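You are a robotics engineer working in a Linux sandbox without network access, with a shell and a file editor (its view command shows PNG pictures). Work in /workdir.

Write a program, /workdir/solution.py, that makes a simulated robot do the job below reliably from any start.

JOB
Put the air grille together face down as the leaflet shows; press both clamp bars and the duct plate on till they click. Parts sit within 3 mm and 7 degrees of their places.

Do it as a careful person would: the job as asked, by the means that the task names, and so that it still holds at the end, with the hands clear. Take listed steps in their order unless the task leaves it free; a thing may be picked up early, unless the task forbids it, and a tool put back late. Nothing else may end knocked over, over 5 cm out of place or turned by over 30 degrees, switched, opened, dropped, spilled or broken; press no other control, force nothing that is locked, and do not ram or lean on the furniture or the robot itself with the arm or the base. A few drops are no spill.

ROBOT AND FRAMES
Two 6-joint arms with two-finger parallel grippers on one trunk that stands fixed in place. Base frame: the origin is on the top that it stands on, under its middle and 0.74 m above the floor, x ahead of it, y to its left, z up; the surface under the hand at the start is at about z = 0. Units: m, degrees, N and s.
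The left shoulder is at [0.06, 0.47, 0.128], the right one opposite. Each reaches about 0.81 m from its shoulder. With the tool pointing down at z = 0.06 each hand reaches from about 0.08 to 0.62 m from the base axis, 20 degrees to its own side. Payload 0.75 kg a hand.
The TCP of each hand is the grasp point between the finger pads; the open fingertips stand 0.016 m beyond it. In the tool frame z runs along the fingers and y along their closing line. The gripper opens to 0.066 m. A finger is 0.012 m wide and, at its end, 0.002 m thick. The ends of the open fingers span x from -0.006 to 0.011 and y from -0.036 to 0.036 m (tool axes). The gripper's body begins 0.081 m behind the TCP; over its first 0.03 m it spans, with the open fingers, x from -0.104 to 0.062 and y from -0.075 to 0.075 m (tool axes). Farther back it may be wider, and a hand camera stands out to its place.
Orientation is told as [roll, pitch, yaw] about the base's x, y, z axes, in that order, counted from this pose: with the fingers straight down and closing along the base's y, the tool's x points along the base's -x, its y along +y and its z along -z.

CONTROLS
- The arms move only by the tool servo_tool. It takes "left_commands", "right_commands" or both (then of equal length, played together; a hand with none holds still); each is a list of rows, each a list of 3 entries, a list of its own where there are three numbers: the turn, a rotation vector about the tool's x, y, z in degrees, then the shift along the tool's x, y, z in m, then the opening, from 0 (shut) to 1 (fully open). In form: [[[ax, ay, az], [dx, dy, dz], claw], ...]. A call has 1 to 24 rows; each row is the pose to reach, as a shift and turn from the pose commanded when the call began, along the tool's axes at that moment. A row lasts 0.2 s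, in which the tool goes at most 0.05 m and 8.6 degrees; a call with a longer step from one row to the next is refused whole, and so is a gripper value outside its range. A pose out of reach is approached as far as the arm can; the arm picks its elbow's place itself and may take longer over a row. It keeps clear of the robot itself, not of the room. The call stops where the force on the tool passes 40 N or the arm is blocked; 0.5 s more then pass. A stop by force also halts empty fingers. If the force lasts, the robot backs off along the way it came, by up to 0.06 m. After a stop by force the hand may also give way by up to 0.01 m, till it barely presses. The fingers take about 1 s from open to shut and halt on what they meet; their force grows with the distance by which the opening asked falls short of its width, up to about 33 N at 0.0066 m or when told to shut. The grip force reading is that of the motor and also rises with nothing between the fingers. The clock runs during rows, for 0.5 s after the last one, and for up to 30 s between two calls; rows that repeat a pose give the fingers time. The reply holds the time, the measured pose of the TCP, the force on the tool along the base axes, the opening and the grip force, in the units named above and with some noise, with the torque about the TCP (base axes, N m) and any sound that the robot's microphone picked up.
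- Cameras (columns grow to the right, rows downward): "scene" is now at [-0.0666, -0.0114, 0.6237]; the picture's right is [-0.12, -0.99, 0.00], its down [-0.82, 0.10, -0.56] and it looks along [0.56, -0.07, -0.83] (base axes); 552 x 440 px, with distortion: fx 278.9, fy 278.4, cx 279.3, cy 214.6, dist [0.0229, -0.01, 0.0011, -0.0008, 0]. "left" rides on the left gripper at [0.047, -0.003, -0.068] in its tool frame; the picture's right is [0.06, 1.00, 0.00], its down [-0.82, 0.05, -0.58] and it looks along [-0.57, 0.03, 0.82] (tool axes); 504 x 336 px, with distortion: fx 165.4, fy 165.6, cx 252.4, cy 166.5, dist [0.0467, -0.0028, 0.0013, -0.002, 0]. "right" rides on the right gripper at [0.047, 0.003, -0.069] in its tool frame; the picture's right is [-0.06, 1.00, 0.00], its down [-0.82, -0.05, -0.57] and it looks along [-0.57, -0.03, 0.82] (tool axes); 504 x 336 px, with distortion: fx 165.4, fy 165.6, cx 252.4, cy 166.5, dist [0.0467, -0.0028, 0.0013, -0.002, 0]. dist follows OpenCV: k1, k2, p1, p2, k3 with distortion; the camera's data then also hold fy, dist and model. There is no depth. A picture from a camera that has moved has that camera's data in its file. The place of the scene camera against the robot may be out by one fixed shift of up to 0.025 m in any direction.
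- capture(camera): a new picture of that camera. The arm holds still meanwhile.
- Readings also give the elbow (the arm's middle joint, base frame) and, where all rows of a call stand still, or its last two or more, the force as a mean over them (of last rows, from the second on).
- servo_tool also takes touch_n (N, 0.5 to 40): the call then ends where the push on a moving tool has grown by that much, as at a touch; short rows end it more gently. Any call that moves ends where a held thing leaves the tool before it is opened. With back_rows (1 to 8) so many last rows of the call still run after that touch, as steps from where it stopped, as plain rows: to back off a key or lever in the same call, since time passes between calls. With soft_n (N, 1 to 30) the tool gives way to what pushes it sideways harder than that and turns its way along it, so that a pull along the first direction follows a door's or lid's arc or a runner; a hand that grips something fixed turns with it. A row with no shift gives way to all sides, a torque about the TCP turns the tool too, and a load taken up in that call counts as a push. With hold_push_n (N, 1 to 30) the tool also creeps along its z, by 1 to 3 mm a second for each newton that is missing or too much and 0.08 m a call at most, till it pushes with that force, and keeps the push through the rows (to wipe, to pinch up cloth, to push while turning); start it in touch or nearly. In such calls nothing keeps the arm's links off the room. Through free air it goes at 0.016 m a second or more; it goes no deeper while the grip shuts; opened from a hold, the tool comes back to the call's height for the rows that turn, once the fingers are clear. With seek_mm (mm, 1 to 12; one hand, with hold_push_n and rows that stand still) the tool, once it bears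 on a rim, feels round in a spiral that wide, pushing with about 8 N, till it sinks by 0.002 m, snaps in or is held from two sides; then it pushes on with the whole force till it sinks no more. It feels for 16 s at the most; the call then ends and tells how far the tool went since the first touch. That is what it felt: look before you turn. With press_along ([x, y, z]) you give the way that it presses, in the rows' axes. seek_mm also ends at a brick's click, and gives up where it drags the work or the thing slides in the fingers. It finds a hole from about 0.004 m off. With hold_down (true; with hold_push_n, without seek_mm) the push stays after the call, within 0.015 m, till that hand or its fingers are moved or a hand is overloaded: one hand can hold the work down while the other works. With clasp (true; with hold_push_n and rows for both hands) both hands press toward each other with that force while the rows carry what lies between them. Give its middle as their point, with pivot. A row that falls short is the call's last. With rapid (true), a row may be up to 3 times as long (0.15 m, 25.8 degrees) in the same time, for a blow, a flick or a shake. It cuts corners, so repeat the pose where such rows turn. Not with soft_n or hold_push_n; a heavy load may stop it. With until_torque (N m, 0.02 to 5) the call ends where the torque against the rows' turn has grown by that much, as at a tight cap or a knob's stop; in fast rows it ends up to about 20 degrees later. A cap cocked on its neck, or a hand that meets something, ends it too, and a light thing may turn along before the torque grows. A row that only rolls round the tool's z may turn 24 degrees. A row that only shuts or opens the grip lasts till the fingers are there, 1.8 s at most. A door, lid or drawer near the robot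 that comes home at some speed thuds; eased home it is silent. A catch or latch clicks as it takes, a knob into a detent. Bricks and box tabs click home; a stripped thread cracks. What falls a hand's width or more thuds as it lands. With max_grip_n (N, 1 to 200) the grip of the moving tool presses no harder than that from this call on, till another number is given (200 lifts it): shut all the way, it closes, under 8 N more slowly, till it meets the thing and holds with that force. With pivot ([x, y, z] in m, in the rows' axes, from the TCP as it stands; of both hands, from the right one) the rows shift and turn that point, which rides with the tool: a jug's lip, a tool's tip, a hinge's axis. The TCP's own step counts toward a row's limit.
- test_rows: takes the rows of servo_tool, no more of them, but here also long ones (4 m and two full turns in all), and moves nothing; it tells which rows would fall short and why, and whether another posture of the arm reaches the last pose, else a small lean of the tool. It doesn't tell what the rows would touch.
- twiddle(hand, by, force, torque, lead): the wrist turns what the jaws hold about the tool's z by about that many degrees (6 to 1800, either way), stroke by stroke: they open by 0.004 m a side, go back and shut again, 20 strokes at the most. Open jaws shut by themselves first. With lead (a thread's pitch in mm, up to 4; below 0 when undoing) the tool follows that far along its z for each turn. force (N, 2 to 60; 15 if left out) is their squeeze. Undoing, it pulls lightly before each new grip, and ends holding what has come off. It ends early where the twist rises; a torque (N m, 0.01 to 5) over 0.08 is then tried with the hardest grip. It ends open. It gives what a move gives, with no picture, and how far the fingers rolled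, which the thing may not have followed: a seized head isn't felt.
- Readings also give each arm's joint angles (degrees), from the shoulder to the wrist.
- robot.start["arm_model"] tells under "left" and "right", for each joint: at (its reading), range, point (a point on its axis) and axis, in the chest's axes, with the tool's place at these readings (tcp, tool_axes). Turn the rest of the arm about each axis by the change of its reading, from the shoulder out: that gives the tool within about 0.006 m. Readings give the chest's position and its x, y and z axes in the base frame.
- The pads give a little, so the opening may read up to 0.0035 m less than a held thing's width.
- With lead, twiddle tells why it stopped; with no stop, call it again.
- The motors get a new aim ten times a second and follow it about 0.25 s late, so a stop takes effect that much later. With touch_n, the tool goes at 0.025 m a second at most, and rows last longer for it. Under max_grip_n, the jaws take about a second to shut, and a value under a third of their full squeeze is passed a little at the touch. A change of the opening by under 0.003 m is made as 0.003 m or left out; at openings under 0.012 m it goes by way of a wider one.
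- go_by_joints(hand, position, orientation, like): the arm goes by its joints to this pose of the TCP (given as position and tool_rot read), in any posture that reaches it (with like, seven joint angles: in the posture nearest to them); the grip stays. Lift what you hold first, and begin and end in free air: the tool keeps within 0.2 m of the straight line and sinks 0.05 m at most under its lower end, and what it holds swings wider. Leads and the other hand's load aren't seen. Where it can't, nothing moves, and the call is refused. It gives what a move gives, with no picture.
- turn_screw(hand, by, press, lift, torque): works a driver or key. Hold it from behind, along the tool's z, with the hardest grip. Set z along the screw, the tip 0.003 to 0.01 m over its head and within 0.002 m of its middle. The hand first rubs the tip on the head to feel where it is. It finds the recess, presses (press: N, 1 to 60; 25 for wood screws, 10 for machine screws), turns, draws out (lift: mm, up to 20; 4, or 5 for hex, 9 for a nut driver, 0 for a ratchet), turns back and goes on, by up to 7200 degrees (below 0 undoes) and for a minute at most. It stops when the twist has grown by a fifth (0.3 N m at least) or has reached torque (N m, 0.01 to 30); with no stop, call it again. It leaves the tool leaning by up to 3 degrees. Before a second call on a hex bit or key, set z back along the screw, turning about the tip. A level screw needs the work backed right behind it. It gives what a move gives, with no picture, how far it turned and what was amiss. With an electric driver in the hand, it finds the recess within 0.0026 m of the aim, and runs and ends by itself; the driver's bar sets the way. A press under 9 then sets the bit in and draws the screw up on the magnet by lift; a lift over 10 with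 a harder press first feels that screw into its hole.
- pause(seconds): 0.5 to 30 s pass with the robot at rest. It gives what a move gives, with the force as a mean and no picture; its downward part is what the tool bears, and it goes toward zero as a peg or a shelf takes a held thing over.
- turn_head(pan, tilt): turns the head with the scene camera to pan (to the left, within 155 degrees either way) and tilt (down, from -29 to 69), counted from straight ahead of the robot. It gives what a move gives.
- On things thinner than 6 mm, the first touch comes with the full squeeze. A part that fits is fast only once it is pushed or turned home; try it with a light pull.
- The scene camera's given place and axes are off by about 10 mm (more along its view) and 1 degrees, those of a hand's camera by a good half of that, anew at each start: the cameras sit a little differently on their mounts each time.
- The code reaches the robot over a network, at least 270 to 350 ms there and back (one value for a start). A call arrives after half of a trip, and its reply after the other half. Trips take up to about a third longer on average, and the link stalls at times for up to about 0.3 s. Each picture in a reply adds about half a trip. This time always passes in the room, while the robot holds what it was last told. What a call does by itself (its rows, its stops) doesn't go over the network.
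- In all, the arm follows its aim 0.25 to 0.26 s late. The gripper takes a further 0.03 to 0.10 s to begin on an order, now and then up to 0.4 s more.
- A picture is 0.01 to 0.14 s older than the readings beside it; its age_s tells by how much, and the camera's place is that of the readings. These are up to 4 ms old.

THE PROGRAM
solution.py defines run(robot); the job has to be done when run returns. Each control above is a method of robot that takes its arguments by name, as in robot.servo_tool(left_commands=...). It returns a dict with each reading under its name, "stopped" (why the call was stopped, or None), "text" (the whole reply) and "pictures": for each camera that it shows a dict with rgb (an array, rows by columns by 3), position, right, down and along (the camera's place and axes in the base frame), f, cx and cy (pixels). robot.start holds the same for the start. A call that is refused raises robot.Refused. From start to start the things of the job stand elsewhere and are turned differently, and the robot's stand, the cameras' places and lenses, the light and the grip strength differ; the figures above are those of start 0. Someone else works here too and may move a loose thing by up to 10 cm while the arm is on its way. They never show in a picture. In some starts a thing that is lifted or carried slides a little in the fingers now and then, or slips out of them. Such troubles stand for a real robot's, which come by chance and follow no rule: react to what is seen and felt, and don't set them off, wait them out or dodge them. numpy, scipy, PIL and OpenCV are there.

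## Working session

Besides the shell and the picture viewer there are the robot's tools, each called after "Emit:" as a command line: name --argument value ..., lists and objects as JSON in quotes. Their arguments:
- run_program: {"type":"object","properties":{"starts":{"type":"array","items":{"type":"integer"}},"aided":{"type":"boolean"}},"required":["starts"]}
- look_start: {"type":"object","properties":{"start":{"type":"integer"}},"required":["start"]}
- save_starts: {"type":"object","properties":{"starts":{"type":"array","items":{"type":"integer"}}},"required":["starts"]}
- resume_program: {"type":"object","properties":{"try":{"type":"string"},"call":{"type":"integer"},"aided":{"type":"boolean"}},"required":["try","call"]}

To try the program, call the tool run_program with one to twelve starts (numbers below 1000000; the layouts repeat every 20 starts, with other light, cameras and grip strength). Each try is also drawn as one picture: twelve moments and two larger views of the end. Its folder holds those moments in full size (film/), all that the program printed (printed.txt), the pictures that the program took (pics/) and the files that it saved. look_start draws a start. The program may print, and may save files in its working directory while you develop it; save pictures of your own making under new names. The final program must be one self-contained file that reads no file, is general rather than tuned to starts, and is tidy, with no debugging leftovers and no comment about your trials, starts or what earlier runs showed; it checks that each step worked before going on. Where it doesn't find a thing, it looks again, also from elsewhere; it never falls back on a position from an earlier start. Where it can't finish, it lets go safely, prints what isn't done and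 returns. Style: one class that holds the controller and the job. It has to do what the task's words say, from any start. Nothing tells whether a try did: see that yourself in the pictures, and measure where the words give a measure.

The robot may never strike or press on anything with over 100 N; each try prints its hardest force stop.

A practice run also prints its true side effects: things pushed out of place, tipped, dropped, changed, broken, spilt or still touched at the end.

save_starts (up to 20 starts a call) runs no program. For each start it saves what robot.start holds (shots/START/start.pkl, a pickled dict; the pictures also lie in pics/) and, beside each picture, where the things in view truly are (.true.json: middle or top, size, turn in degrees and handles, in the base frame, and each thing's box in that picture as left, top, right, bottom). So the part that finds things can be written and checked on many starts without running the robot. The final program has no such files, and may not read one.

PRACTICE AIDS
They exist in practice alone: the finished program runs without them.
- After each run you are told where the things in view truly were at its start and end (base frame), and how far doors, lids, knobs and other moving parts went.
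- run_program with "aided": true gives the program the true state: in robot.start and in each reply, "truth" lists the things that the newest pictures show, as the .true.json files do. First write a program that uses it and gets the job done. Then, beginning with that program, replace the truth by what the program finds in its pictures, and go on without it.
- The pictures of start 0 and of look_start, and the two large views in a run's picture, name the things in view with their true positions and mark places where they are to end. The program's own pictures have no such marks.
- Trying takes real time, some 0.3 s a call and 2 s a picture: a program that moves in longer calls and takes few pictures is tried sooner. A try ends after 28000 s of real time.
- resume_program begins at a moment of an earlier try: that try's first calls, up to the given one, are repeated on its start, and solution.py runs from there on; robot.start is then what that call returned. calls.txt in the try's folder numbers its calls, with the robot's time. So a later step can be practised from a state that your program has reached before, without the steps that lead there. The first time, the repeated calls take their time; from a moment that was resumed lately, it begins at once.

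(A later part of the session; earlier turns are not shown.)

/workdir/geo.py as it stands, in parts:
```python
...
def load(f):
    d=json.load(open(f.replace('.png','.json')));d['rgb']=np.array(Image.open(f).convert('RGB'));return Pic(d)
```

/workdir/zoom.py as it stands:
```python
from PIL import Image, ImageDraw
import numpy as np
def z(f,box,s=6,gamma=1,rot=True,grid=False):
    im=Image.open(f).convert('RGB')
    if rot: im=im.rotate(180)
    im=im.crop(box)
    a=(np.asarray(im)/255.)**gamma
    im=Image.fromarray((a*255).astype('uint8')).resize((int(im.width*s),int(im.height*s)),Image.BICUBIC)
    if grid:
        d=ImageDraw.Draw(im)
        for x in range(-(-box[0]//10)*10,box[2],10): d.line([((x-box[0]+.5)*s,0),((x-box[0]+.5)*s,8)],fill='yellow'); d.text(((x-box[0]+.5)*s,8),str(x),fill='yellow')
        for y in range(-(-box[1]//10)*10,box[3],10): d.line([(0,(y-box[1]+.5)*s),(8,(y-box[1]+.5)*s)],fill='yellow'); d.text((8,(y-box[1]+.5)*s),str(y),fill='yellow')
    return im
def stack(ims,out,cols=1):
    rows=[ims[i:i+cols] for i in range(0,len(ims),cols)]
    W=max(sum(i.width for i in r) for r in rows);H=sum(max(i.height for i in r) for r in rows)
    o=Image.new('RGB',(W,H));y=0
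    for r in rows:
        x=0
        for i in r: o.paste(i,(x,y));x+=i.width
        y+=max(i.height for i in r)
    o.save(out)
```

```bash
cd /workdir && cat dev.py x_fine.py x_collect.py
```

```text
import glob,json,pickle,time,sys
exec(''.join(open(f).read() for f in sorted(glob.glob('/workdir/src/[a-e]_*.py'))))
from PIL import Image,ImageDraw
from zoom import stack
np.set_printoptions(precision=2,suppress=True,linewidth=200)
def loadv(f):
    d=json.load(open(f.replace('.png','.json')));d['rgb']=np.array(Image.open(f).convert('RGB'));v=make_view(d);v.raw=d['rgb'];v.name=f;return v
def darkmask(v):
    g=cv2.GaussianBlur(v.raw.astype('f4').max(2),(0,0),1);m=(g<42).astype('u1');m[:135]=0
    m=cv2.morphologyEx(m,cv2.MORPH_OPEN,np.ones((7,7),'u1'))
    n,l=cv2.connectedComponents(m);keep=set(l[-5:,:].ravel())|set(l[200:,:3].ravel())|set(l[200:,-3:].ravel());keep.discard(0)
    v.hidden=cv2.dilate(np.isin(l,list(keep)).astype('u1'),np.ones((9,9),'u1'))>0
    return v
def show(v,fits,s=2,gamma=.7,crop=None,text=None,mask=False):
    raw=v.raw.astype('f4')
    if mask: raw=raw+v.hidden[...,None]*np.array([0,0,70])
    im=cv2.resize(((raw.clip(0,255)/255.)**gamma*255).astype('u1'),None,fx=s,fy=s,interpolation=cv2.INTER_CUBIC);al=[]
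    for f in fits:
        if isinstance(f,np.ndarray): uv,fd=f,np.zeros(len(f))
        elif not hasattr(f,'edges'): continue
        else: uv=project(v,apply(f.pose,f.edges.points));fd=f.found
        al.append(uv)
        for u,q in zip(uv,fd): cv2.circle(im,(int((u[0]+.5)*s),int((u[1]+.5)*s)),1 if s>2 else 0,(0,255,0) if q>.5 else (255,0,0),-1)
    if crop is True and al:
        a=np.concatenate(al);lo=np.maximum(a.min(0)-12,0)*s;hi=(a.max(0)+12)*s;im=im[int(lo[1]):int(hi[1]),int(lo[0]):int(hi[0])]
    elif crop not in(None,True): im=im[int(crop[1]*s):int(crop[3]*s),int(crop[0]*s):int(crop[2]*s)]
    im=Image.fromarray(im[::-1,::-1] if v.raw.shape[0]<400 else im)
    if text: ImageDraw.Draw(im).text((2,2),text,fill=(255,255,0))
    return im
def calib(build,par,views,free,iters=(3,2,2,1.5),ground='table'):
    """views: [view,T(cam frame)]"""
    from scipy.optimize import least_squares
    for R in iters:
        sol=build(par);sh=model(sol,1.5);obs=[]
        V0=np.concatenate([c for c,_ in sol]);dV=[(np.concatenate([c for c,_ in build({**par,k:par[k]+.01})])-V0)/.01 for k in free]
        # sample -> (i,j,t)
        ij=[];o=0
        for corners,_ in sol:
            planes = ConvexHull(corners).equations
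            planes = planes[np.unique(planes.round(5) + 0.0, axis=0, return_index=True)[1]]
            on = (abs(corners @ planes[:, :3].T + planes[:, 3]) < 1e-4).astype(int)
            for i,j in np.argwhere(np.triu(on@on.T==2,1)):
                c=max(1,int(norm(corners[j]-corners[i])/1.5));ij+=[(i+o,j+o,(k+.5)/c) for k in range(c)]
            o+=len(corners)
        ij=np.array(ij);I,J,t=ij[:,0].astype(int),ij[:,1].astype(int),ij[:,2:]
        dP=np.array([d[I]*(1-t)+d[J]*t for d in dV])
        for v,T in views:
            e=outline(v,sh,T,ground=ground);off,st=crossings(v,e,R);w=st*np.exp(-(off/R)**2);k=w.argmax(1);r=np.arange(len(k));ok=st[r,k]>.4
            obs.append((e.index[ok],e.across[ok],(e.pixels+e.across*off[r,k][:,None])[ok]))
        nf=len(free)
        def res(x):
            P=sh.points+np.tensordot(x[:nf],dP,1);out=[x*.1]
            for i,((v,T),(idx,n,u)) in enumerate(zip(views,obs)):
                d=x[nf+6*i:][:6];out.append(((project(v,apply(T@pose(d[:3],d[3:]),P[idx]))-u)*n).sum(1))
            return np.concatenate(out)
        r=least_squares(res,np.zeros(nf+6*len(views)),loss='cauchy',f_scale=R/5,max_nfev=15)
        par={**par,**{k:par[k]+r.x[i] for i,k in enumerate(free)}}
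        for i,vw in enumerate(views): d=r.x[nf+6*i:][:6];vw[1]=vw[1]@pose(d[:3],d[3:])
        print(R,len(r.fun),np.median(abs(r.fun)).round(3),{k:round(float(par[k]),2) for k in free})
    return par
def coarse(v,sh,W,rad=25,yaws=(-6,-3,0,3,6),ground='table',slack=(30,30,10,5,5,10),tol=3):
    g=np.arange(-rad,rad+1,2.5);S=np.array([(x,y,0) for x in g for y in g]);Ci=inv(v.camera);c=[]
    for a in yaws:
        T=Ci@W@flat(yaw=a);sc=sweep(v,sh,T,S@Ci[:3,:3].T,tol,ground=ground);k=sc.argmax();c.append((sc[k],Ci@pose(S[k])@W@flat(yaw=a)))
    c.sort(key=lambda q:-q[0])
    return max((refine(v,sh,T,slack,ground=ground,reaches=(8,6,3,2)) for _,T in c[:3]),key=lambda f:f.score)
def plot(series,title='',w=310,h=230,yr=None):
    im=Image.new('RGB',(w,h),'white');d=ImageDraw.Draw(im);P=np.array([(x,y) for x,y,*_ in series],float)
    lo,hi=P.min(0)-1e-6,P.max(0)+1e-6
    if yr: lo[1],hi[1]=yr
    f=lambda x,y:(32+(x-lo[0])/(hi[0]-lo[0])*(w-40),h-16-(y-lo[1])/(hi[1]-lo[1])*(h-30))
    for k in np.linspace(0,1,5):
        y=lo[1]+k*(hi[1]-lo[1]);d.line([f(lo[0],y),f(hi[0],y)],fill=(220,220,220));d.text((0,f(0,y)[1]-5),'%.2f'%y,fill='black')
        x=lo[0]+k*(hi[0]-lo[0]);d.text((f(x,0)[0]-12,h-12),'%.0f'%x,fill='black')
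    for x,y,c,*r in series:
        u,v=f(x,y);d.ellipse([u-2,v-2,u+2,v+2],fill=c if not r or r[0] else None,outline=c)
    d.text((60,0),title,fill='black');return im
import pickle
class X:
    def __init__(s,robot):
        s.r=robot;s.log=[];s.take(robot.start);s.aim={h:s.read[h].copy() for h in SIDE};s.g={h:66 for h in SIDE}
    def take(s,r):
        s.last=r;s.read={}
        for h in SIDE:
            T=np.eye(4);T[:3,:3]=Rotation.from_euler('xyz',r[h+'_tool_rot'],degrees=True).as_matrix();T=T@DOWN;T[:3,3]=1000*np.array(r[h+'_position']);s.read[h]=T
    def absolute(s,h,T):
        rpy=Rotation.from_matrix((T@DOWN)[:3,:3]).as_euler('xyz',degrees=True)
        r=s.r.go_by_joints(hand=h,position=list(T[:3,3]/1000),orientation=list(rpy));s.take(r);s.aim[h]=T
        s.log.append(('abs',h,T,s.read[h],{k:v for k,v in r.items() if k!='pictures'}))
    def go(s,h,T,g=None,hold=0,step=40,**kw):
        if g is not None: s.g[h]=g
        A=s.aim[h];d=unpose(inv(A)@T);n=int(max(1,np.ceil(max(norm(d[:3])/step,norm(d[3:])/8))))
        if n+hold>24: s.go(h,between(A,T,.5),step=step);return s.go(h,T,hold=hold,step=step,**kw)
        rows=[[list(d[3:]*min(1,k/n)),list(d[:3]*min(1,k/n)/1000),s.g[h]/66] for k in range(1,n+1+hold)]
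        r=s.r.servo_tool(**{h+'_commands':rows},**kw);s.take(r);s.aim[h]=T
        s.log.append(('go',h,T,s.read[h],{k:v for k,v in r.items() if k!='pictures'}))
        if r['stopped'] or 'reach' in r['text'] or 'posture' in r['text']: print('!!',r['text'])
    def cap(s,c,tag):
        r=s.r.capture(camera=c);s.log.append(('cap',c,tag,s.read.get(c),s.last.get(c+'_grip_width'),r['pictures'][c],r.get('truth')))

def play(h,T):
    x=norm((T[:3,3]-HAND*T[:3,2]-shoulder(h))[:2])
    return np.array([0,-.35-(x-200)*.0026,-.55,0,0,0]),np.array([.27,.3+(x-200)*.0015,.5,.12,.17,.33])
def fine(x,h,G,hold=3,step=10,tag=''):
    A=x.read[h];d=unpose(inv(A)@G);n=int(max(1,np.ceil(max(norm(d[:3])/step,norm(d[3:])/6))))
    Q=np.array([joint_angles(h,between(A,G,k/n)) for k in range(n+1)]);sag,band=play(h,G)
    C=[Q[k]+sag+band*np.sign(Q[k]-Q[k-1]) for k in range(1,n+1)];C+=[C[-1]]*hold+[Q[-1]+sag]
    rows=[]
    for q in C:
        e=unpose(inv(x.aim[h])@tool_pose(h,q));rows.append([list(e[3:]),list(e[:3]/1000),1.0])
    r=x.r.servo_tool(**{h+'_commands':rows});x.take(r);x.aim[h]=tool_pose(h,C[-1]);B=x.read[h]
    r2=x.r.pause(seconds=1.5);x.take(r2)
    x.log.append(('fine',h,tag,A,G,B,x.read[h],hold,step,r[h+'_wrist_force']))
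def run(robot):
    x=X(robot);rng=np.random.default_rng(1)
    x.absolute('right',hand_at((300,-380,230),20));x.absolute('left',hand_at((280,380,230),-20))
    for base in(hand_at((290,30,130),-90),hand_at((250,300,110),-90)):
        x.go('left',base,hold=3)
        for hold in(3,1):
          for k in range(28):
            m=[.5,1,2,4][k%4];A=x.read['left']
            if k%7==6: G=pose((0,0,-25 if A[2,3]>base[2,3] else 25))@A
            else: G=A@pose(rng.normal(0,m,3)*.6,rng.normal(0,m*.15,3))
            fine(x,'left',G,hold)
    pickle.dump(x.log,open('log.pkl','wb'))
import pickle
class X:
    def __init__(s,robot):
        s.r=robot;s.log=[];s.take(robot.start);s.aim={h:s.read[h].copy() for h in SIDE};s.g={h:66 for h in SIDE}
    def take(s,r):
        s.last=r;s.read={}
        for h in SIDE:
            T=np.eye(4);T[:3,:3]=Rotation.from_euler('xyz',r[h+'_tool_rot'],degrees=True).as_matrix();T=T@DOWN;T[:3,3]=1000*np.array(r[h+'_position']);s.read[h]=T
    def absolute(s,h,T):
        rpy=Rotation.from_matrix((T@DOWN)[:3,:3]).as_euler('xyz',degrees=True)
        r=s.r.go_by_joints(hand=h,position=list(T[:3,3]/1000),orientation=list(rpy));s.take(r);s.aim[h]=T
        s.log.append(('abs',h,T,s.read[h],{k:v for k,v in r.items() if k!='pictures'}))
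    def go(s,h,T,g=None,hold=0,step=40,**kw):
        if g is not None: s.g[h]=g
        A=s.aim[h];d=unpose(inv(A)@T);n=int(max(1,np.ceil(max(norm(d[:3])/step,norm(d[3:])/8))))
        if n+hold>24: s.go(h,between(A,T,.5),step=step);return s.go(h,T,hold=hold,step=step,**kw)
        rows=[[list(d[3:]*min(1,k/n)),list(d[:3]*min(1,k/n)/1000),s.g[h]/66] for k in range(1,n+1+hold)]
        r=s.r.servo_tool(**{h+'_commands':rows},**kw);s.take(r);s.aim[h]=T
        s.log.append(('go',h,T,s.read[h],{k:v for k,v in r.items() if k!='pictures'}))
        if r['stopped'] or 'reach' in r['text'] or 'posture' in r['text']: print('!!',r['text'])
    def cap(s,c,tag):
        r=s.r.capture(camera=c);s.log.append(('cap',c,tag,s.read.get(c),s.last.get(c+'_grip_width'),r['pictures'][c],r.get('truth')))
def run(robot):
    x=X(robot);th=robot.start['truth'];rng=np.random.default_rng(1)
    g=lambda n:sorted([t for t in th if t['name']==n],key=lambda t:t['centre'][0])
    c=lambda t:np.array(t['centre'])*1000
    x.absolute('right',hand_at((300,-380,230),20));x.absolute('left',hand_at((280,380,230),-20));x.cap('scene','all')
    def jig(h,T,n=4):
        for k in range(n):
            q=joint_angles(h,T)+rng.choice([-1,1],6)*rng.uniform(.8,1.6,6)*[.6,1,.8,.6,.6,1]
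            x.go(h,pose((0,0,20))@tool_pose(h,q))
    def look(h,p,yaw,tag,lean=0,gr=None):
        T=hand_at(p,yaw,lean)
        while stretch(h,T)>592:
            d=(shoulder(h)-T[:3,3])*[1,1,0];T=pose(3*d/norm(d))@T
        x.go(h,T,g=gr,hold=3 if gr else 0);x.cap(h,tag);return T
    S=g('grille slat')
    T=look('left',c(S[0])+[0,-20,130],-90,'rack');jig('left',T,2)
    T=look('left',c(S[0])+[0,30,60],-90,'slat0',gr=18);jig('left',T,3)
    T=look('left',c(S[5])+[0,30,62],-90,'slat5');jig('left',T,3)
    b=g('clamp bar')[1];a=wrap(b['yaw']+90+60,180)-60
    T=look('left',c(b)+[-30*np.cos(np.radians(a)),-30*np.sin(np.radians(a)),75],a,'bar',gr=66)
    b=g('draught shutter')[0];T=look('left',c(b)+[0,0,85],wrap(b['yaw']+30,180)-30,'shutter');jig('left',T,3)
    F=g('grille frame')[0];a=wrap(F['yaw']+45,180)-45;W=flat(*c(F)[:2],0,a)
    x.go('left',hand_at((330,200,170),-45))
    T=look('left',apply(W,(0,0,150)),a,'frame')
    T=look('left',apply(W,(-30,0,95)),a,'frame',gr=4)
    for d in([15,0,0],[-15,0,0],[0,15,0],[0,-15,0]):
        d=np.array(d,float);u=(T[:3,3]-shoulder('left'))*[1,1,0];u/=norm(u);d=u*min(d[0],0)+np.array([-u[1],u[0],0])*d[1]+[0,0,max(d[0],0)*2]
        x.go('left',pose(d)@T);x.go('left',T);x.cap('left','frame')
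    jig('left',pose((-10,10,0))@T,4)
    a2=wrap(a+90+45,180)-45
    T=look('left',apply(flat(*c(F)[:2],0,a2),(-30,0,100)),a2,'frame')
    d=wrap(a+45+45,90)-45
    look('left',apply(flat(*c(F)[:2],0,d),(-140,0,130)),d,'watch',lean=40,gr=66)
    x.go('left',hand_at((280,380,230),-20))
    b=g('filter cassette')[0];T=look('right',c(b)+[0,0,110],45,'cassette');jig('right',T,3)
    look('right',c(b)+[0,0,65],45,'cassette',lean=15)
    x.go('right',hand_at((330,-250,190),30))
    b=g('duct plate')[0];T=look('right',c(b)+[0,0,120],20,'plate');jig('right',T,3)
    look('right',c(b)+[15,-36,75],20,'plate',lean=15,gr=20)
    x.go('right',hand_at((330,-200,190),50),g=66)
    T=look('right',apply(W,(0,0,130)),60,'frame',lean=15);jig('right',pose((-10,-10,0))@T,3)
    x.go('right',hand_at((300,-380,230),20))
    pickle.dump(x.log,open('log.pkl','wb'))
```

View /workdir/start0/pics/000_scene.png

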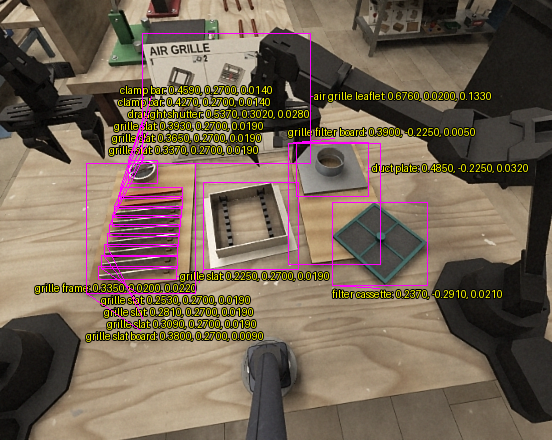

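```bash
cd /workdir && cat t1.py t2.py lay.py zoom.py mont.py; ls v | head -80; ls shots/0 shots/0/pics; ls runs
```

```text
from dev import *
import m7
print(unpose(inv(m7.mount('left'))@nominal_mount('left')),unpose(inv(m7.mount('right'))@nominal_mount('right')))
M={n:model(globals()[n]) for n in 'FRAME RACK BAR CASSETTE PLATE SHUTTER SLAT'.split()}
def truthpose(th,name,k=0):
    t=sorted([t for t in th if t['name']==name],key=lambda t:t['centre'][0])[k];c=np.array(t['centre'])*1000
    return flat(c[0],c[1],c[2]-500*t['size'][2],t['yaw']+(90 if 'bar' in name else 0))
out={}
for s in (1,2,4,8,18):
    L=[e for e in pickle.load(open(f'runs/008_start{s}/log.pkl','rb')) if e[0]=='cap'];th=json.load(open(f'shots/{s}/pics/000_scene.true.json'))['things'];mt={};ims=[];out[s]=[]
    for h in SIDE:
        mt[h],f=find_mount(loadv(f'shots/{s}/pics/000_{h}.png'),h,66.1);print(s,h,'mount',unpose(inv(nominal_mount(h))@mt[h]),round(f.score,2))
    for _,h,tag,Rd,g,pic,_ in L[1:]:
        v=make_view(pic);v.raw=pic['rgb'];hide_fingers(v,mt[h],g*1000);tool=v.camera@inv(nominal_mount(h));v.camera=tool@mt[h]
        n,W={'r':('RACK',('grille slat',3)),'b':('BAR',('clamp bar',1)),'f':('FRAME',('grille frame',)),'w':('FRAME',('grille frame',)),'c':('CASSETTE',('filter cassette',)),'p':('PLATE',('duct plate',)),'s':('RACK',('grille slat',3)) if 'slat' in tag else ('SHUTTER',('draught shutter',))}[tag[0]]
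        W=truthpose(th,*W);t=time.time();f=coarse(v,M[n],W,ground='table' if n=='FRAME' else 'board',rad=22,slack=(30,30,10,4,4,10))
        true=W@inv(f.pose)@inv(mt[h]);E=np.r_[true[:3,3]-tool[:3,3],Rotation.from_matrix(true[:3,:3]@tool[:3,:3].T).as_rotvec(degrees=True)]
        if s in(1,8): print(f'{h[0]} {tag:9} sc {f.score:.2f} seen {f.seen:5.0f} err',E,'q',joint_angles(h,tool).round(0),f'{time.time()-t:.1f}s')
        out[s].append((h,tag,tool,true,f.score,f.spread,W,f.pose,mt[h]))
        ims.append(show(v,[f],s=1,text=f'{tag} {f.score:.2f}',mask=True,gamma=1))
    stack(ims,f'v/s{s}.png',4)
pickle.dump(out,open('t1.pkl','wb'))
from dev import *
from scipy.optimize import least_squares
out=pickle.load(open('t1.pkl','rb'))
for s,L in out.items():
  for h in SIDE:
    D=[e for e in L if e[0]==h and e[1]!='bar']
    def pred(x,tool,flex):
        q=joint_angles(h,tool);r=norm((tool[:3,3]-HAND*tool[:3,2]-shoulder(h))[:2])
        return tool_pose(h,q+x[:6]+np.array([0,x[6]*(r-400)/400,0,0,0,0])*flex)@pose(x[7:10],x[10:13])
    def res(x,flex=1):
        o=[]
        for _,tag,tool,true,*_ in D:
            P=pred(x,tool,flex);o.append(np.r_[true[:3,3]-P[:3,3],Rotation.from_matrix(true[:3,:3]@P[:3,:3].T).as_rotvec(degrees=True)]/[1,1,1,.3,.3,.5])
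        return np.r_[np.ravel(o),x/[3,3,3,3,3,3,1,2,2,2,.5,.5,.5]]
    r=least_squares(res,np.zeros(13));E=r.fun[:-13].reshape(-1,6)*[1,1,1,.3,.3,.5]
    print(s,h,r.x,'rms',np.sqrt((E**2).mean(0)))
    if s==1 and h=='left':
        for e,d in zip(E,D): print('   ',d[1],e,d[5])
import json,numpy as np,pickle
from lib0 import *
for s in range(20):
    th=json.load(open(f'shots/{s}/pics/000_scene.true.json'))['things']
    g=lambda n:[t for t in th if t['name']==n]
    F=g('grille frame')[0];c=np.array(F['centre'][:2]);y=F['yaw']
    a=np.radians(y);X=np.array([np.cos(a),np.sin(a)]);Y=np.array([-X[1],X[0]])
    L=np.array([.06,.47]);Rr=np.array([.06,-.47])
    if X@(L-c)<0:X=-X
    if Y@(L-c)<0:Y=-Y
    sl=max(np.linalg.norm(c+X*.033+Y*k-L) for k in(-.06,.06))
    ba=max(np.linalg.norm(c+Y*.033+X*k-L) for k in(-.05,.05))
    S=sorted(g('grille slat'),key=lambda t:t['centre'][0])
    d=lambda t,P:np.linalg.norm(np.array(t['centre'][:2])-P)
    f=lambda n,P:' '.join('(%.3f %.3f y%d t%d r%.2f)'%(*t['centre'][:2],t['yaw'],t['tilt'],d(t,P)) for t in g(n))
    print(s,'F',c,y,'L%.3f R%.3f slat %.3f bar %.3f'%(d(F,L),d(F,Rr),sl,ba),'| slat0',S[0]['centre'][:2],S[0]['yaw'],'r%.3f'%np.linalg.norm(np.array(S[0]['centre'][:2])+[0,.033]-L),'bars',f('clamp bar',L),'sh',f('draught shutter',L),'cas',f('filter cassette',Rr),'pl',f('duct plate',Rr))
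st=pickle.load(open('shots/0/start.pkl','rb'));print(st['arm_model']['left'])
for s in range(20):
    st=pickle.load(open(f'shots/{s}/start.pkl','rb'));o=[]
    for h in('left','right'):
        R=rpy2R(st[h+'_tool_rot']);p=st['pictures'][h]
        o+=[np.round(R.T@(np.array(p['position'])-st[h+'_position'])*1000,1),np.round(R.T@p['along'],3),p['f'],p['cx'],p['cy']]
    print(s,*o)
from PIL import Image, ImageDraw
import numpy as np
def z(f,box,s=6,gamma=1,rot=True,grid=False):
    im=Image.open(f).convert('RGB')
    if rot: im=im.rotate(180)
    im=im.crop(box)
    a=(np.asarray(im)/255.)**gamma
    im=Image.fromarray((a*255).astype('uint8')).resize((int(im.width*s),int(im.height*s)),Image.BICUBIC)
    if grid:
        d=ImageDraw.Draw(im)
        for x in range(-(-box[0]//10)*10,box[2],10): d.line([((x-box[0]+.5)*s,0),((x-box[0]+.5)*s,8)],fill='yellow'); d.text(((x-box[0]+.5)*s,8),str(x),fill='yellow')
        for y in range(-(-box[1]//10)*10,box[3],10): d.line([(0,(y-box[1]+.5)*s),(8,(y-box[1]+.5)*s)],fill='yellow'); d.text((8,(y-box[1]+.5)*s),str(y),fill='yellow')
    return im
def stack(ims,out,cols=1):
    rows=[ims[i:i+cols] for i in range(0,len(ims),cols)]
    W=max(sum(i.width for i in r) for r in rows);H=sum(max(i.height for i in r) for r in rows)
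    o=Image.new('RGB',(W,H));y=0
    for r in rows:
        x=0
        for i in r: o.paste(i,(x,y));x+=i.width
        y+=max(i.height for i in r)
    o.save(out)
import sys,glob
from PIL import Image,ImageDraw
def mont(files,out,cols=3,scale=1,rot=False,crop=None):
    ims=[]
    for f in files:
        im=Image.open(f).convert('RGB')
        if crop: im=im.crop(crop)
        if rot and 'scene' not in f: im=im.rotate(180)
        im=im.resize((int(im.width*scale),int(im.height*scale)),Image.BICUBIC)
        ImageDraw.Draw(im).text((2,2),f.split('/')[-1],fill=(255,255,0))
        ims.append(im)
    W=max(i.width for i in ims);H=max(i.height for i in ims)
    o=Image.new('RGB',(W*cols,H*((len(ims)+cols-1)//cols)))
    for k,i in enumerate(ims): o.paste(i,((k%cols)*W,(k//cols)*H))
    o.save(out)
if __name__=='__main__':
    mont(sys.argv[4:],sys.argv[1],int(sys.argv[2]),float(sys.argv[3]))
a.png
b.png
s1.png
s18.png
s2.png
s4.png
s8.png
scenes0.png
scenes1.png
scenes2.png
scenes3.png
shots/0:
pics
start.pkl

shots/0/pics:
000_left.json
000_left.png
000_left.true.json
000_right.json
000_right.png
000_right.true.json
000_scene.json
000_scene.png
000_scene.true.json
002_start17
003_start0
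004_start0
005_start0
006_start0
007_start0
008_start1
008_start18
008_start2
008_start4
008_start8
009_start1
009_start8
```

```bash
cd /workdir && python lay.py 2>&1 | head -20 | cut -c1-330; cat shots/0/pics/000_scene.true.json | head -c 1500; python -c "
from PIL import Image
for n in 's1 s8 scenes0'.split(): print(Image.open(f'v/{n}.png').size)"
```

```text
0 F [0.335 0.02 ] -84.0 L0.527 R0.562 slat 0.528 bar 0.561 | slat0 [0.225, 0.27] -90.0 r0.235 bars (0.427 0.270 y0 t0 r0.42) (0.459 0.270 y0 t0 r0.45) sh (0.537 0.302 y-70 t0 r0.51) cas (0.237 -0.291 y123 t0 r0.25) pl (0.485 -0.225 y-90 t0 r0.49)
1 F [0.37 0.02] 2.0 L0.546 R0.580 slat 0.582 bar 0.549 | slat0 [0.219, 0.288] -95.0 r0.218 bars (0.420 0.270 y-5 t0 r0.41) (0.468 0.136 y-95 t180 r0.53) sh (0.523 0.301 y2 t0 r0.49) cas (0.250 -0.293 y-179 t0 r0.26) pl (0.485 -0.225 y-90 t0 r0.49)
2 F [0.29  0.009] -78.0 L0.515 R0.531 slat 0.503 bar 0.557 | slat0 [0.168, 0.27] -86.0 r0.199 bars (0.370 0.283 y4 t0 r0.36) (0.402 0.285 y4 t0 r0.39) sh (0.459 0.289 y-86 t0 r0.44) cas (0.247 -0.250 y-89 t0 r0.29) pl (0.442 -0.247 y-89 t0 r0.44)
3 F [0.295 0.017] 2.0 L0.510 R0.541 slat 0.553 bar 0.505 | slat0 [0.225, 0.27] -90.0 r0.235 bars (0.427 0.270 y0 t0 r0.42) (0.459 0.270 y0 t0 r0.45) sh (0.569 0.324 y94 t13 r0.53) cas (0.227 -0.236 y-75 t0 r0.29) pl (0.487 -0.222 y-90 t0 r0.49)
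4 F [ 0.292 -0.018] -83.0 L0.540 R0.508 slat 0.532 bar 0.579 | slat0 [0.166, 0.238] -89.0 r0.225 bars (0.368 0.241 y1 t0 r0.38) (0.400 0.241 y1 t0 r0.41) sh (0.481 0.264 y-170 t0 r0.47) cas (0.198 -0.260 y-23 t0 r0.25) pl (0.435 -0.275 y-90 t0 r0.42)
5 F [ 0.285 -0.029] -90.0 L0.547 R0.495 slat 0.546 bar 0.582 | slat0 [0.171, 0.216] -89.0 r0.247 bars (0.373 0.221 y1 t0 r0.40) (0.405 0.222 y1 t0 r0.42) sh (0.469 0.320 y67 t0 r0.44) cas (0.240 -0.275 y-90 t0 r0.27) pl (0.435 -0.275 y-90 t0 r0.42)
6 F [ 0.38  -0.033] -170.0 L0.596 R0.542 slat 0.641 bar 0.588 | slat0 [0.22, 0.218] -88.0 r0.271 bars (0.422 0.224 y2 t0 r0.44) (0.454 0.225 y2 t0 r0.46) sh (0.560 0.296 y132 t14 r0.53) cas (0.227 -0.291 y175 t0 r0.24) pl (0.485 -0.275 y-90 t0 r0.47)
7 F [0.312 0.051] -100.0 L0.489 R0.579 slat 0.508 bar 0.508 | slat0 [0.225, 0.32] -90.0 r0.202 bars (0.427 0.320 y0 t0 r0.40) (0.459 0.320 y0 t0 r0.43) sh (0.571 0.345 y129 t12 r0.53) cas (0.269 -0.188 y-100 t0 r0.35) pl (0.494 -0.206 y-89 t0 r0.51)
8 F [ 0.288 -0.016] 88.0 L0.537 R0.508 slat 0.539 bar 0.569 | slat0 [0.167, 0.275] -97.0 r0.194 bars (0.368 0.249 y-7 t0 r0.38) (0.427 0.311 y-12 t0 r0.40) sh (0.504 0.282 y100 t0 r0.48) cas (0.190 -0.254 y-75 t0 r0.25) pl (0.435 -0.275 y-90 t0 r0.42)
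9 F [0.217 0.023] -91.0 L0.474 R0.517 slat 0.469 bar 0.511 | slat0 [0.113, 0.258] -85.0 r0.187 bars (0.315 0.275 y5 t0 r0.32) (0.422 0.200 y161 t0 r0.45) sh (0.429 0.351 y-89 t0 r0.39) cas (0.140 -0.187 y171 t0 r0.29) pl (0.356 -0.321 y-96 t0 r0.33)
10 F [ 0.289 -0.035] -94.0 L0.554 R0.492 slat 0.558 bar 0.585 | slat0 [0.175, 0.22] -90.0 r0.246 bars (0.375 0.176 y179 t0 r0.43) (0.452 0.121 y-14 t0 r0.52) sh (0.475 0.280 y-14 t0 r0.46) cas (0.180 -0.299 y139 t0 r0.21) pl (0.434 -0.285 y-91 t0 r0.42)
11 F [0.33  0.011] -92.0 L0.533 R0.552 slat 0.541 bar 0.560 | slat0 [0.22, 0.27] -90.0 r0.231 bars (0.422 0.269 y0 t0 r0.41) (0.454 0.269 y0 t0 r0.44) sh (0.564 0.340 y-174 t13 r0.52) cas (0.222 -0.303 y-97 t0 r0.23) pl (0.487 -0.274 y-90 t0 r0.47)
12 F [ 0.314 -0.014] -84.0 L0.547 R0.522 slat 0.542 bar 0.583 | slat0 [0.221, 0.246] -93.0 r0.250 bars (0.423 0.256 y-7 t0 r0.42) (0.454 0.235 y-3 t0 r0.46) sh (0.548 0.252 y160 t0 r0.53) cas (0.223 -0.299 y-108 t0 r0.24) pl (0.446 -0.363 y-86 t0 r0.40)
13 F [0.305 0.013] 84.0 L0.519 R0.542 slat 0.529 bar 0.544 | slat0 [0.225, 0.27] -90.0 r0.235 bars (0.427 0.270 y0 t0 r0.42) (0.459 0.270 y0 t0 r0.45) sh (0.541 0.338 y-169 t0 r0.50) cas (0.230 -0.310 y-150 t0 r0.23) pl (0.480 -0.336 y172 t0 r0.44)
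14 F [0.321 0.007] -176.0 L0.531 R0.544 slat 0.574 bar 0.526 | slat0 [0.225, 0.27] -90.0 r0.235 bars (0.427 0.270 y0 t0 r0.42) (0.456 0.257 y0 t0 r0.45) sh (0.525 0.361 y21 t0 r0.48) cas (0.290 -0.225 y-90 t0 r0.34) pl (0.485 -0.225 y-90 t0 r0.49)
15 F [0.34 0.02] -90.0 L0.530 R0.564 slat 0.538 bar 0.558 | slat0 [0.22, 0.27] -90.0 r0.231 bars (0.422 0.270 y0 t0 r0.41) (0.454 0.270 y0 t0 r0.44) sh (0.568 0.308 y-179 t12 r0.53) cas (0.224 -0.291 y-37 t0 r0.24) pl (0.514 -0.322 y-5 t3 r0.48)
16 F [0.327 0.02 ] -94.0 L0.523 R0.558 slat 0.535 bar 0.548 | slat0 [0.218, 0.277] -85.0 r0.225 bars (0.419 0.293 y5 t0 r0.40) (0.451 0.296 y5 t0 r0.43) sh (0.539 0.388 y1 t10 r0.49) cas (0.221 -0.286 y147 t0 r0.24) pl (0.485 -0.225 y-90 t0 r0.49)
17 F [0.336 0.116] -82.0 L0.449 R0.648 slat 0.455 bar 0.479 | slat0 [0.218, 0.37] -88.0 r0.172 bars (0.420 0.377 y2 t0 r0.37) (0.452 0.378 y2 t0 r0.40) sh (0.510 0.380 y-88 t0 r0.46) cas (0.221 -0.214 y90 t0 r0.30) pl (0.485 -0.147 y-90 t0 r0.53)
18 F [ 0.329 -0.045] -98.0 L0.581 R0.503 slat 0.593 bar 0.605 | slat0 [0.225, 0.22] -90.0 r0.273 bars (0.427 0.220 y0 t0 r0.44) (0.459 0.220 y0 t0 r0.47) sh (0.524 0.186 y-5 t0 r0.54) cas (0.292 -0.297 y-90 t0 r0.29) pl (0.487 -0.297 y-90 t0 r0.46)
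19 F [0.376 0.025] 174.0 L0.546 R0.587 slat 0.573 bar 0.557 | slat0 [0.223, 0.3] -89.0 r0.213 bars (0.425 0.303 y1 t0 r0.40) (0.457 0.304 y1 t0 r0.43) sh (0.515 0.305 y-89 t0 r0.48) cas (0.233 -0.239 y114 t0 r0.29) pl (0.490 -0.316 y-110 t0 r0.46)
{"time_s": 0.0, "things": [{"name": "grille frame", "centre": [0.335, 0.02, 0.022], "size": [0.21, 0.21, 0.044], "yaw": -84.0, "tilt": 0, "foot_top_z": [0.0, 0.044], "box": [203, 182, 298, 269]}, {"name": "grille slat", "centre": [0.225, 0.27, 0.019], "size": [0.158, 0.003, 0.02], "yaw": -90.0, "tilt": 0, "foot_top_z": [0.009, 0.029], "box": [98, 266, 176, 279]}, {"name": "grille slat", "centre": [0.253, 0.27, 0.019], "size": [0.158, 0.003, 0.02], "yaw": -90.0, "tilt": 0, "foot_top_z": [0.009, 0.029], "box": [101, 255, 177, 268]}, {"name": "grille slat", "centre": [0.281, 0.27, 0.019], "size": [0.158, 0.003, 0.02], "yaw": -90.0, "tilt": 0, "foot_top_z": [0.009, 0.029], "box": [104, 244, 177, 256]}, {"name": "grille slat", "centre": [0.309, 0.27, 0.019], "size": [0.158, 0.003, 0.02], "yaw": -90.0, "tilt": 0, "foot_top_z": [0.009, 0.029], "box": [107, 233, 178, 246]}, {"name": "grille slat", "centre": [0.337, 0.27, 0.019], "size": [0.158, 0.003, 0.02], "yaw": -90.0, "tilt": 0, "foot_top_z": [0.009, 0.029], "box": [109, 224, 179, 236]}, {"name": "grille slat", "centre": [0.365, 0.27, 0.019], "size": [0.158, 0.003, 0.02], "yaw": -90.0, "tilt": 0, "foot_top_z": [0.009, 0.029], "box": [112, 215, 180, 226]}, {"name": "grille slat", "centre": [0.393, 0.27, 0.019], "size": [0.158, 0.003, 0.02], "yaw": -90.0, "tilt": 0, "foot_top_z": [0.009, 0.029], "box": [114, 206, 181, 217]}, {"name": "filter cassette", "centre": [0.237, -0.291, 0.021], "size": [0.158, 0.158, 0.024], "yaw": 123.0, "(2016, 1680)
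(2016, 1680)
(1656, 880)
```

View /workdir/v/s1.png

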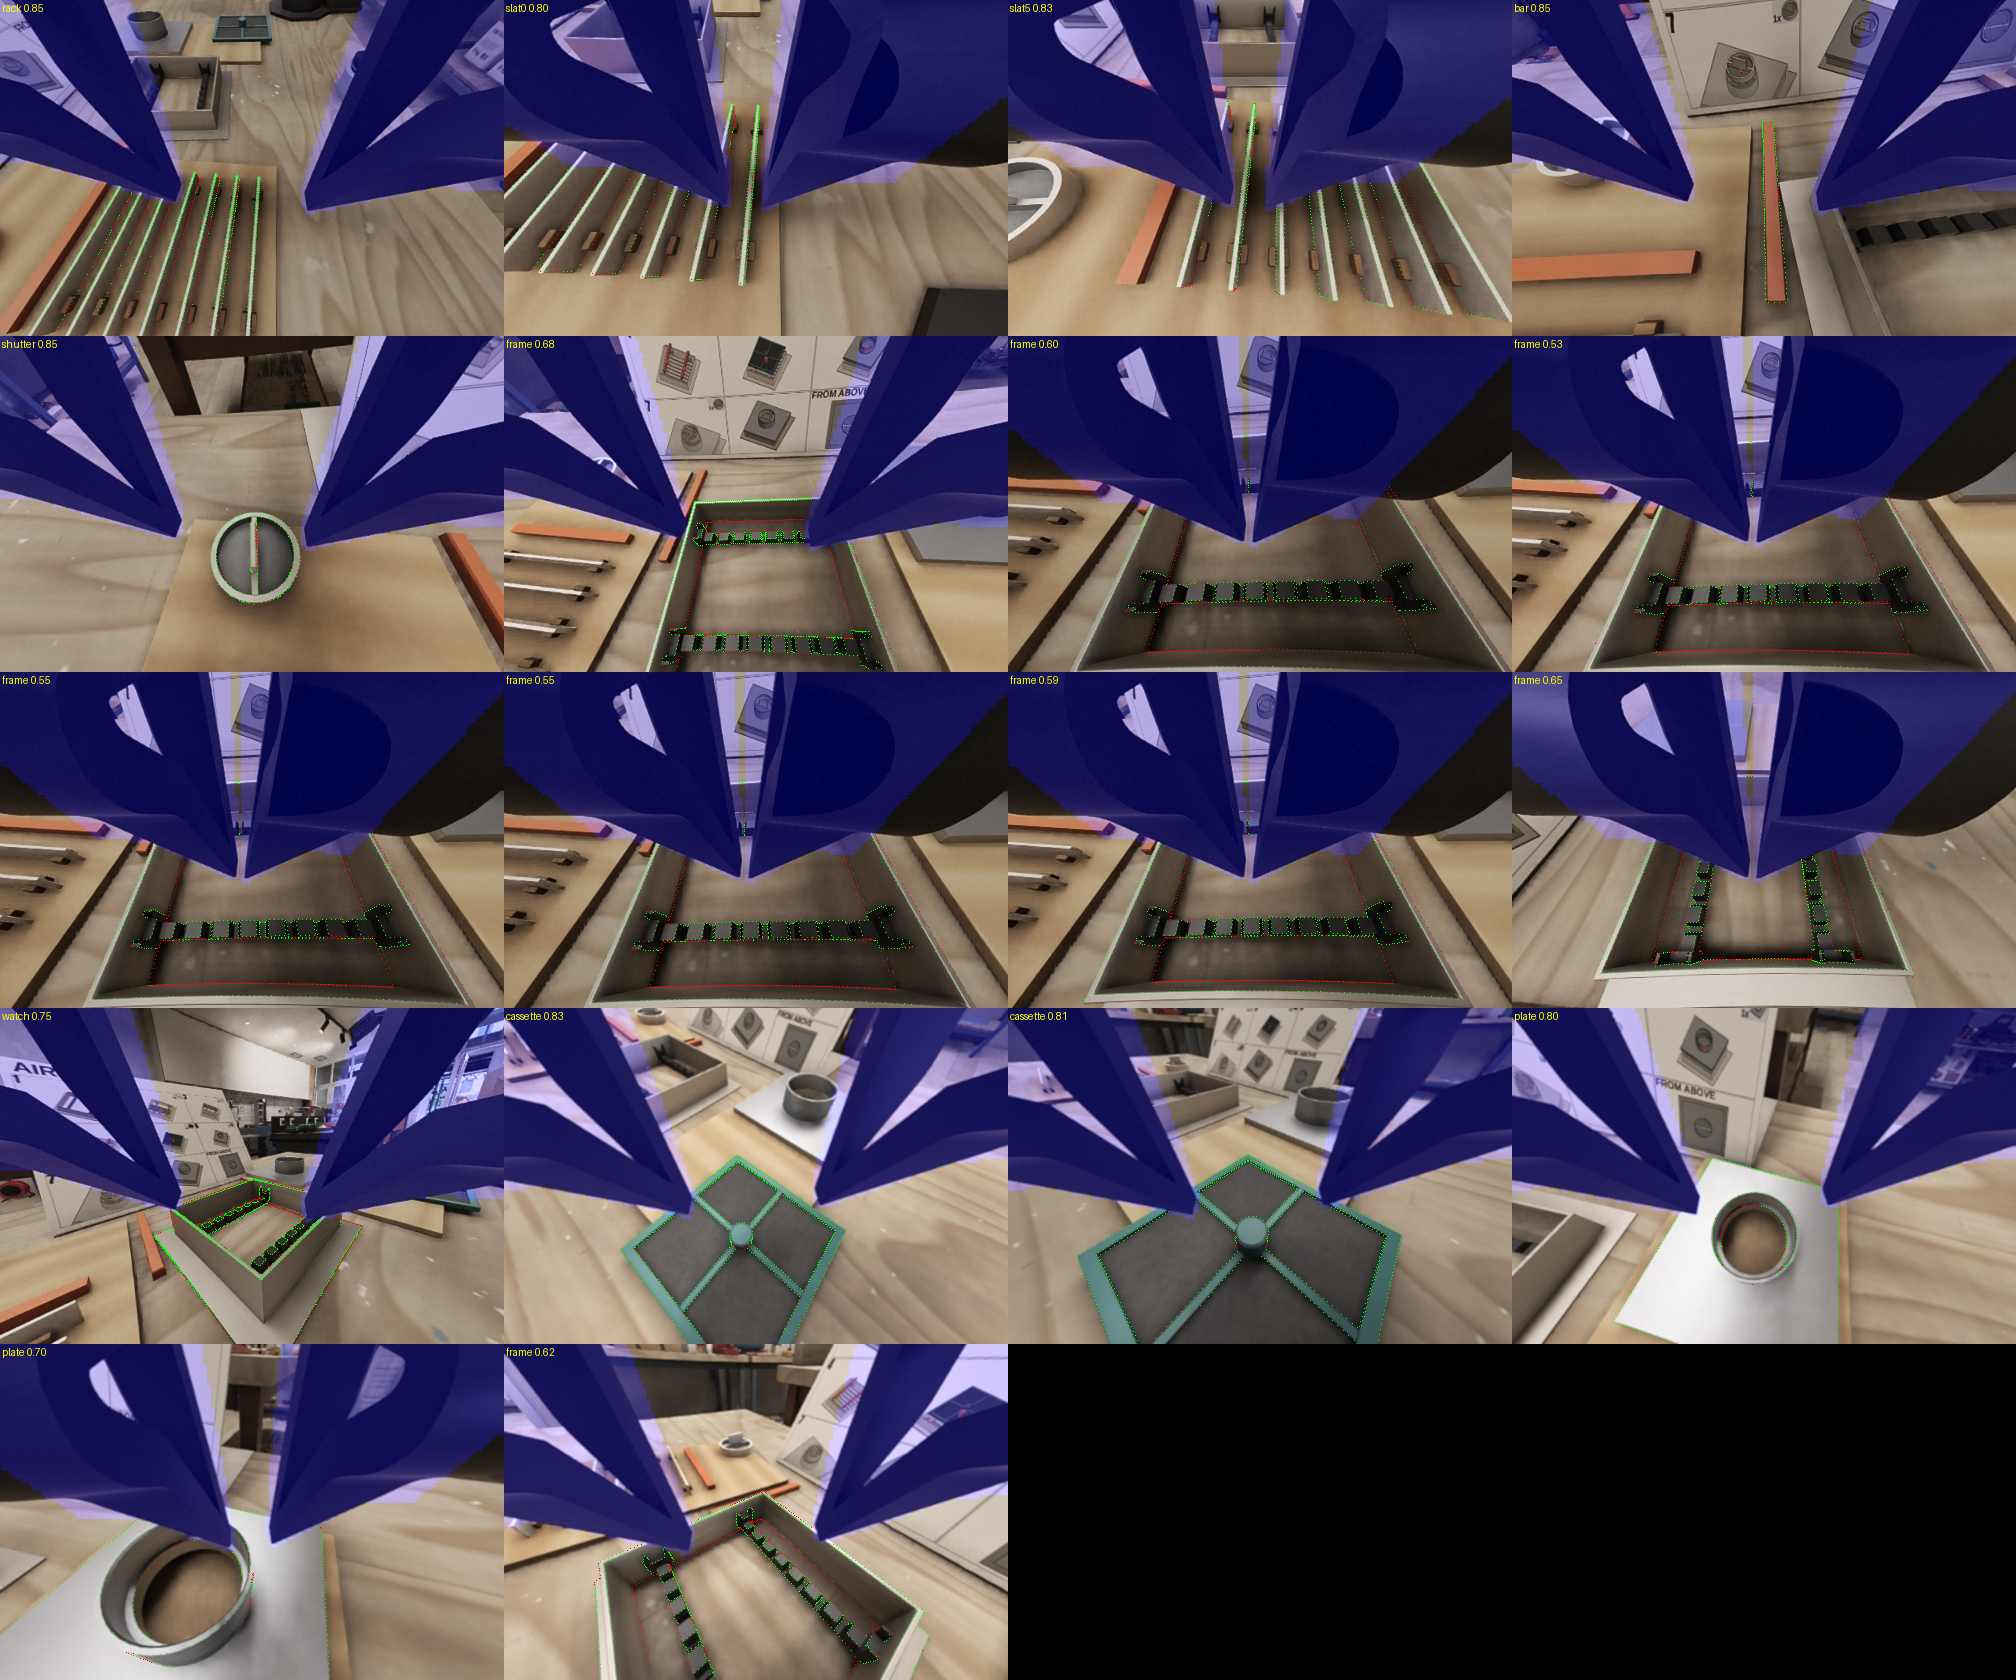

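View /workdir/v/scenes0.png

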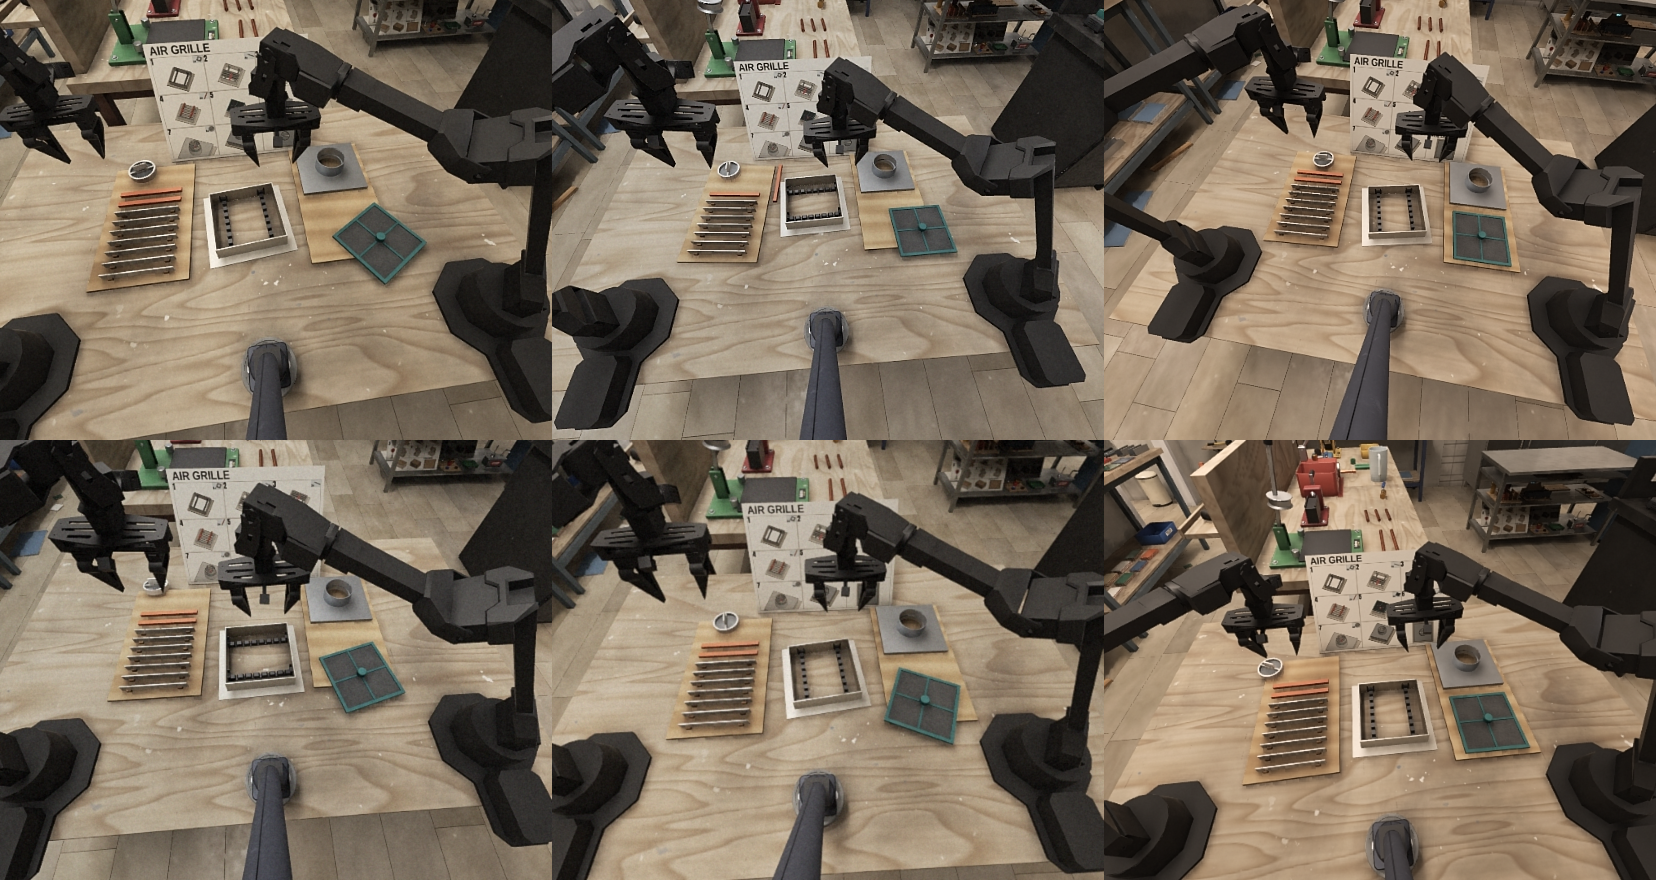

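```bash
cd /workdir && python -c "
import pickle,json,numpy as np
st=pickle.load(open('shots/0/start.pkl','rb'))
m=st['arm_model']['left'];print({k:v for k,v in m.items() if k!='joints'} if isinstance(m,dict) else m)
for j in m['joints']: print(j)
print([k for k in st])
for s in range(20):
    th=json.load(open(f'shots/{s}/pics/000_scene.true.json'))['things']
    print(s,[(t['name'][7:10],t['centre'],t['yaw']) for t in th if 'leaflet' in t['name'] or 'board' in t['name']])
print([t for t in th if 'leaflet' in t['name'] or 'board' in t['name']])
L=pickle.load(open('runs/008_start1/log.pkl','rb'))
print(L[4][4])
"; cat runs/007_start0/calls.txt | head -5
```

```text
{'at': [24.07, 3.43, 0.0, 87.43, 0.05, 90.34, 23.85], 'range': [[-175.0, 175.0], [-104.0, 70.0], [0.0, 0.0], [2.0, 178.0], [-175.0, 175.0], [-105.0, 126.0], [-175.0, 175.0]], 'point': [[0.06, 0.47, -0.048], [0.06, 0.47, 0.0], [0.06, 0.47, 0.0], [0.1307, 0.4384, 0.2959], [0.3132, 0.3569, 0.2929], [0.4045, 0.3161, 0.2914], [0.4025, 0.3169, 0.1867]], 'axis': [[0.0, 0.0, -1.0], [0.4079, 0.913, 0.0], [0.0, 0.0, 0.0], [0.4079, 0.913, 0.0], [-0.9129, 0.4078, 0.0151], [0.4079, 0.913, -0.0009], [0.0195, -0.0077, 0.9998]], 'slides': [False, False, False, False, False, False, False], 'tcp': [0.4007, 0.3176, 0.0917], 'tool_axes': [[-0.9998, 0.0031, 0.0188], [0.0032, 1.0, 0.0077], [-0.0187, 0.0077, -0.9998]]}
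1 2.5 s servo_tool
2 5.7 s servo_tool
3 8.5 s servo_tool
4 8.8 s capture
5 10.6 s servo_toolTraceback (most recent call last):
  File "<string>", line 5, in <module>
    for j in m['joints']: print(j)
             ~^^^^^^^^^^
KeyError: 'joints'
```

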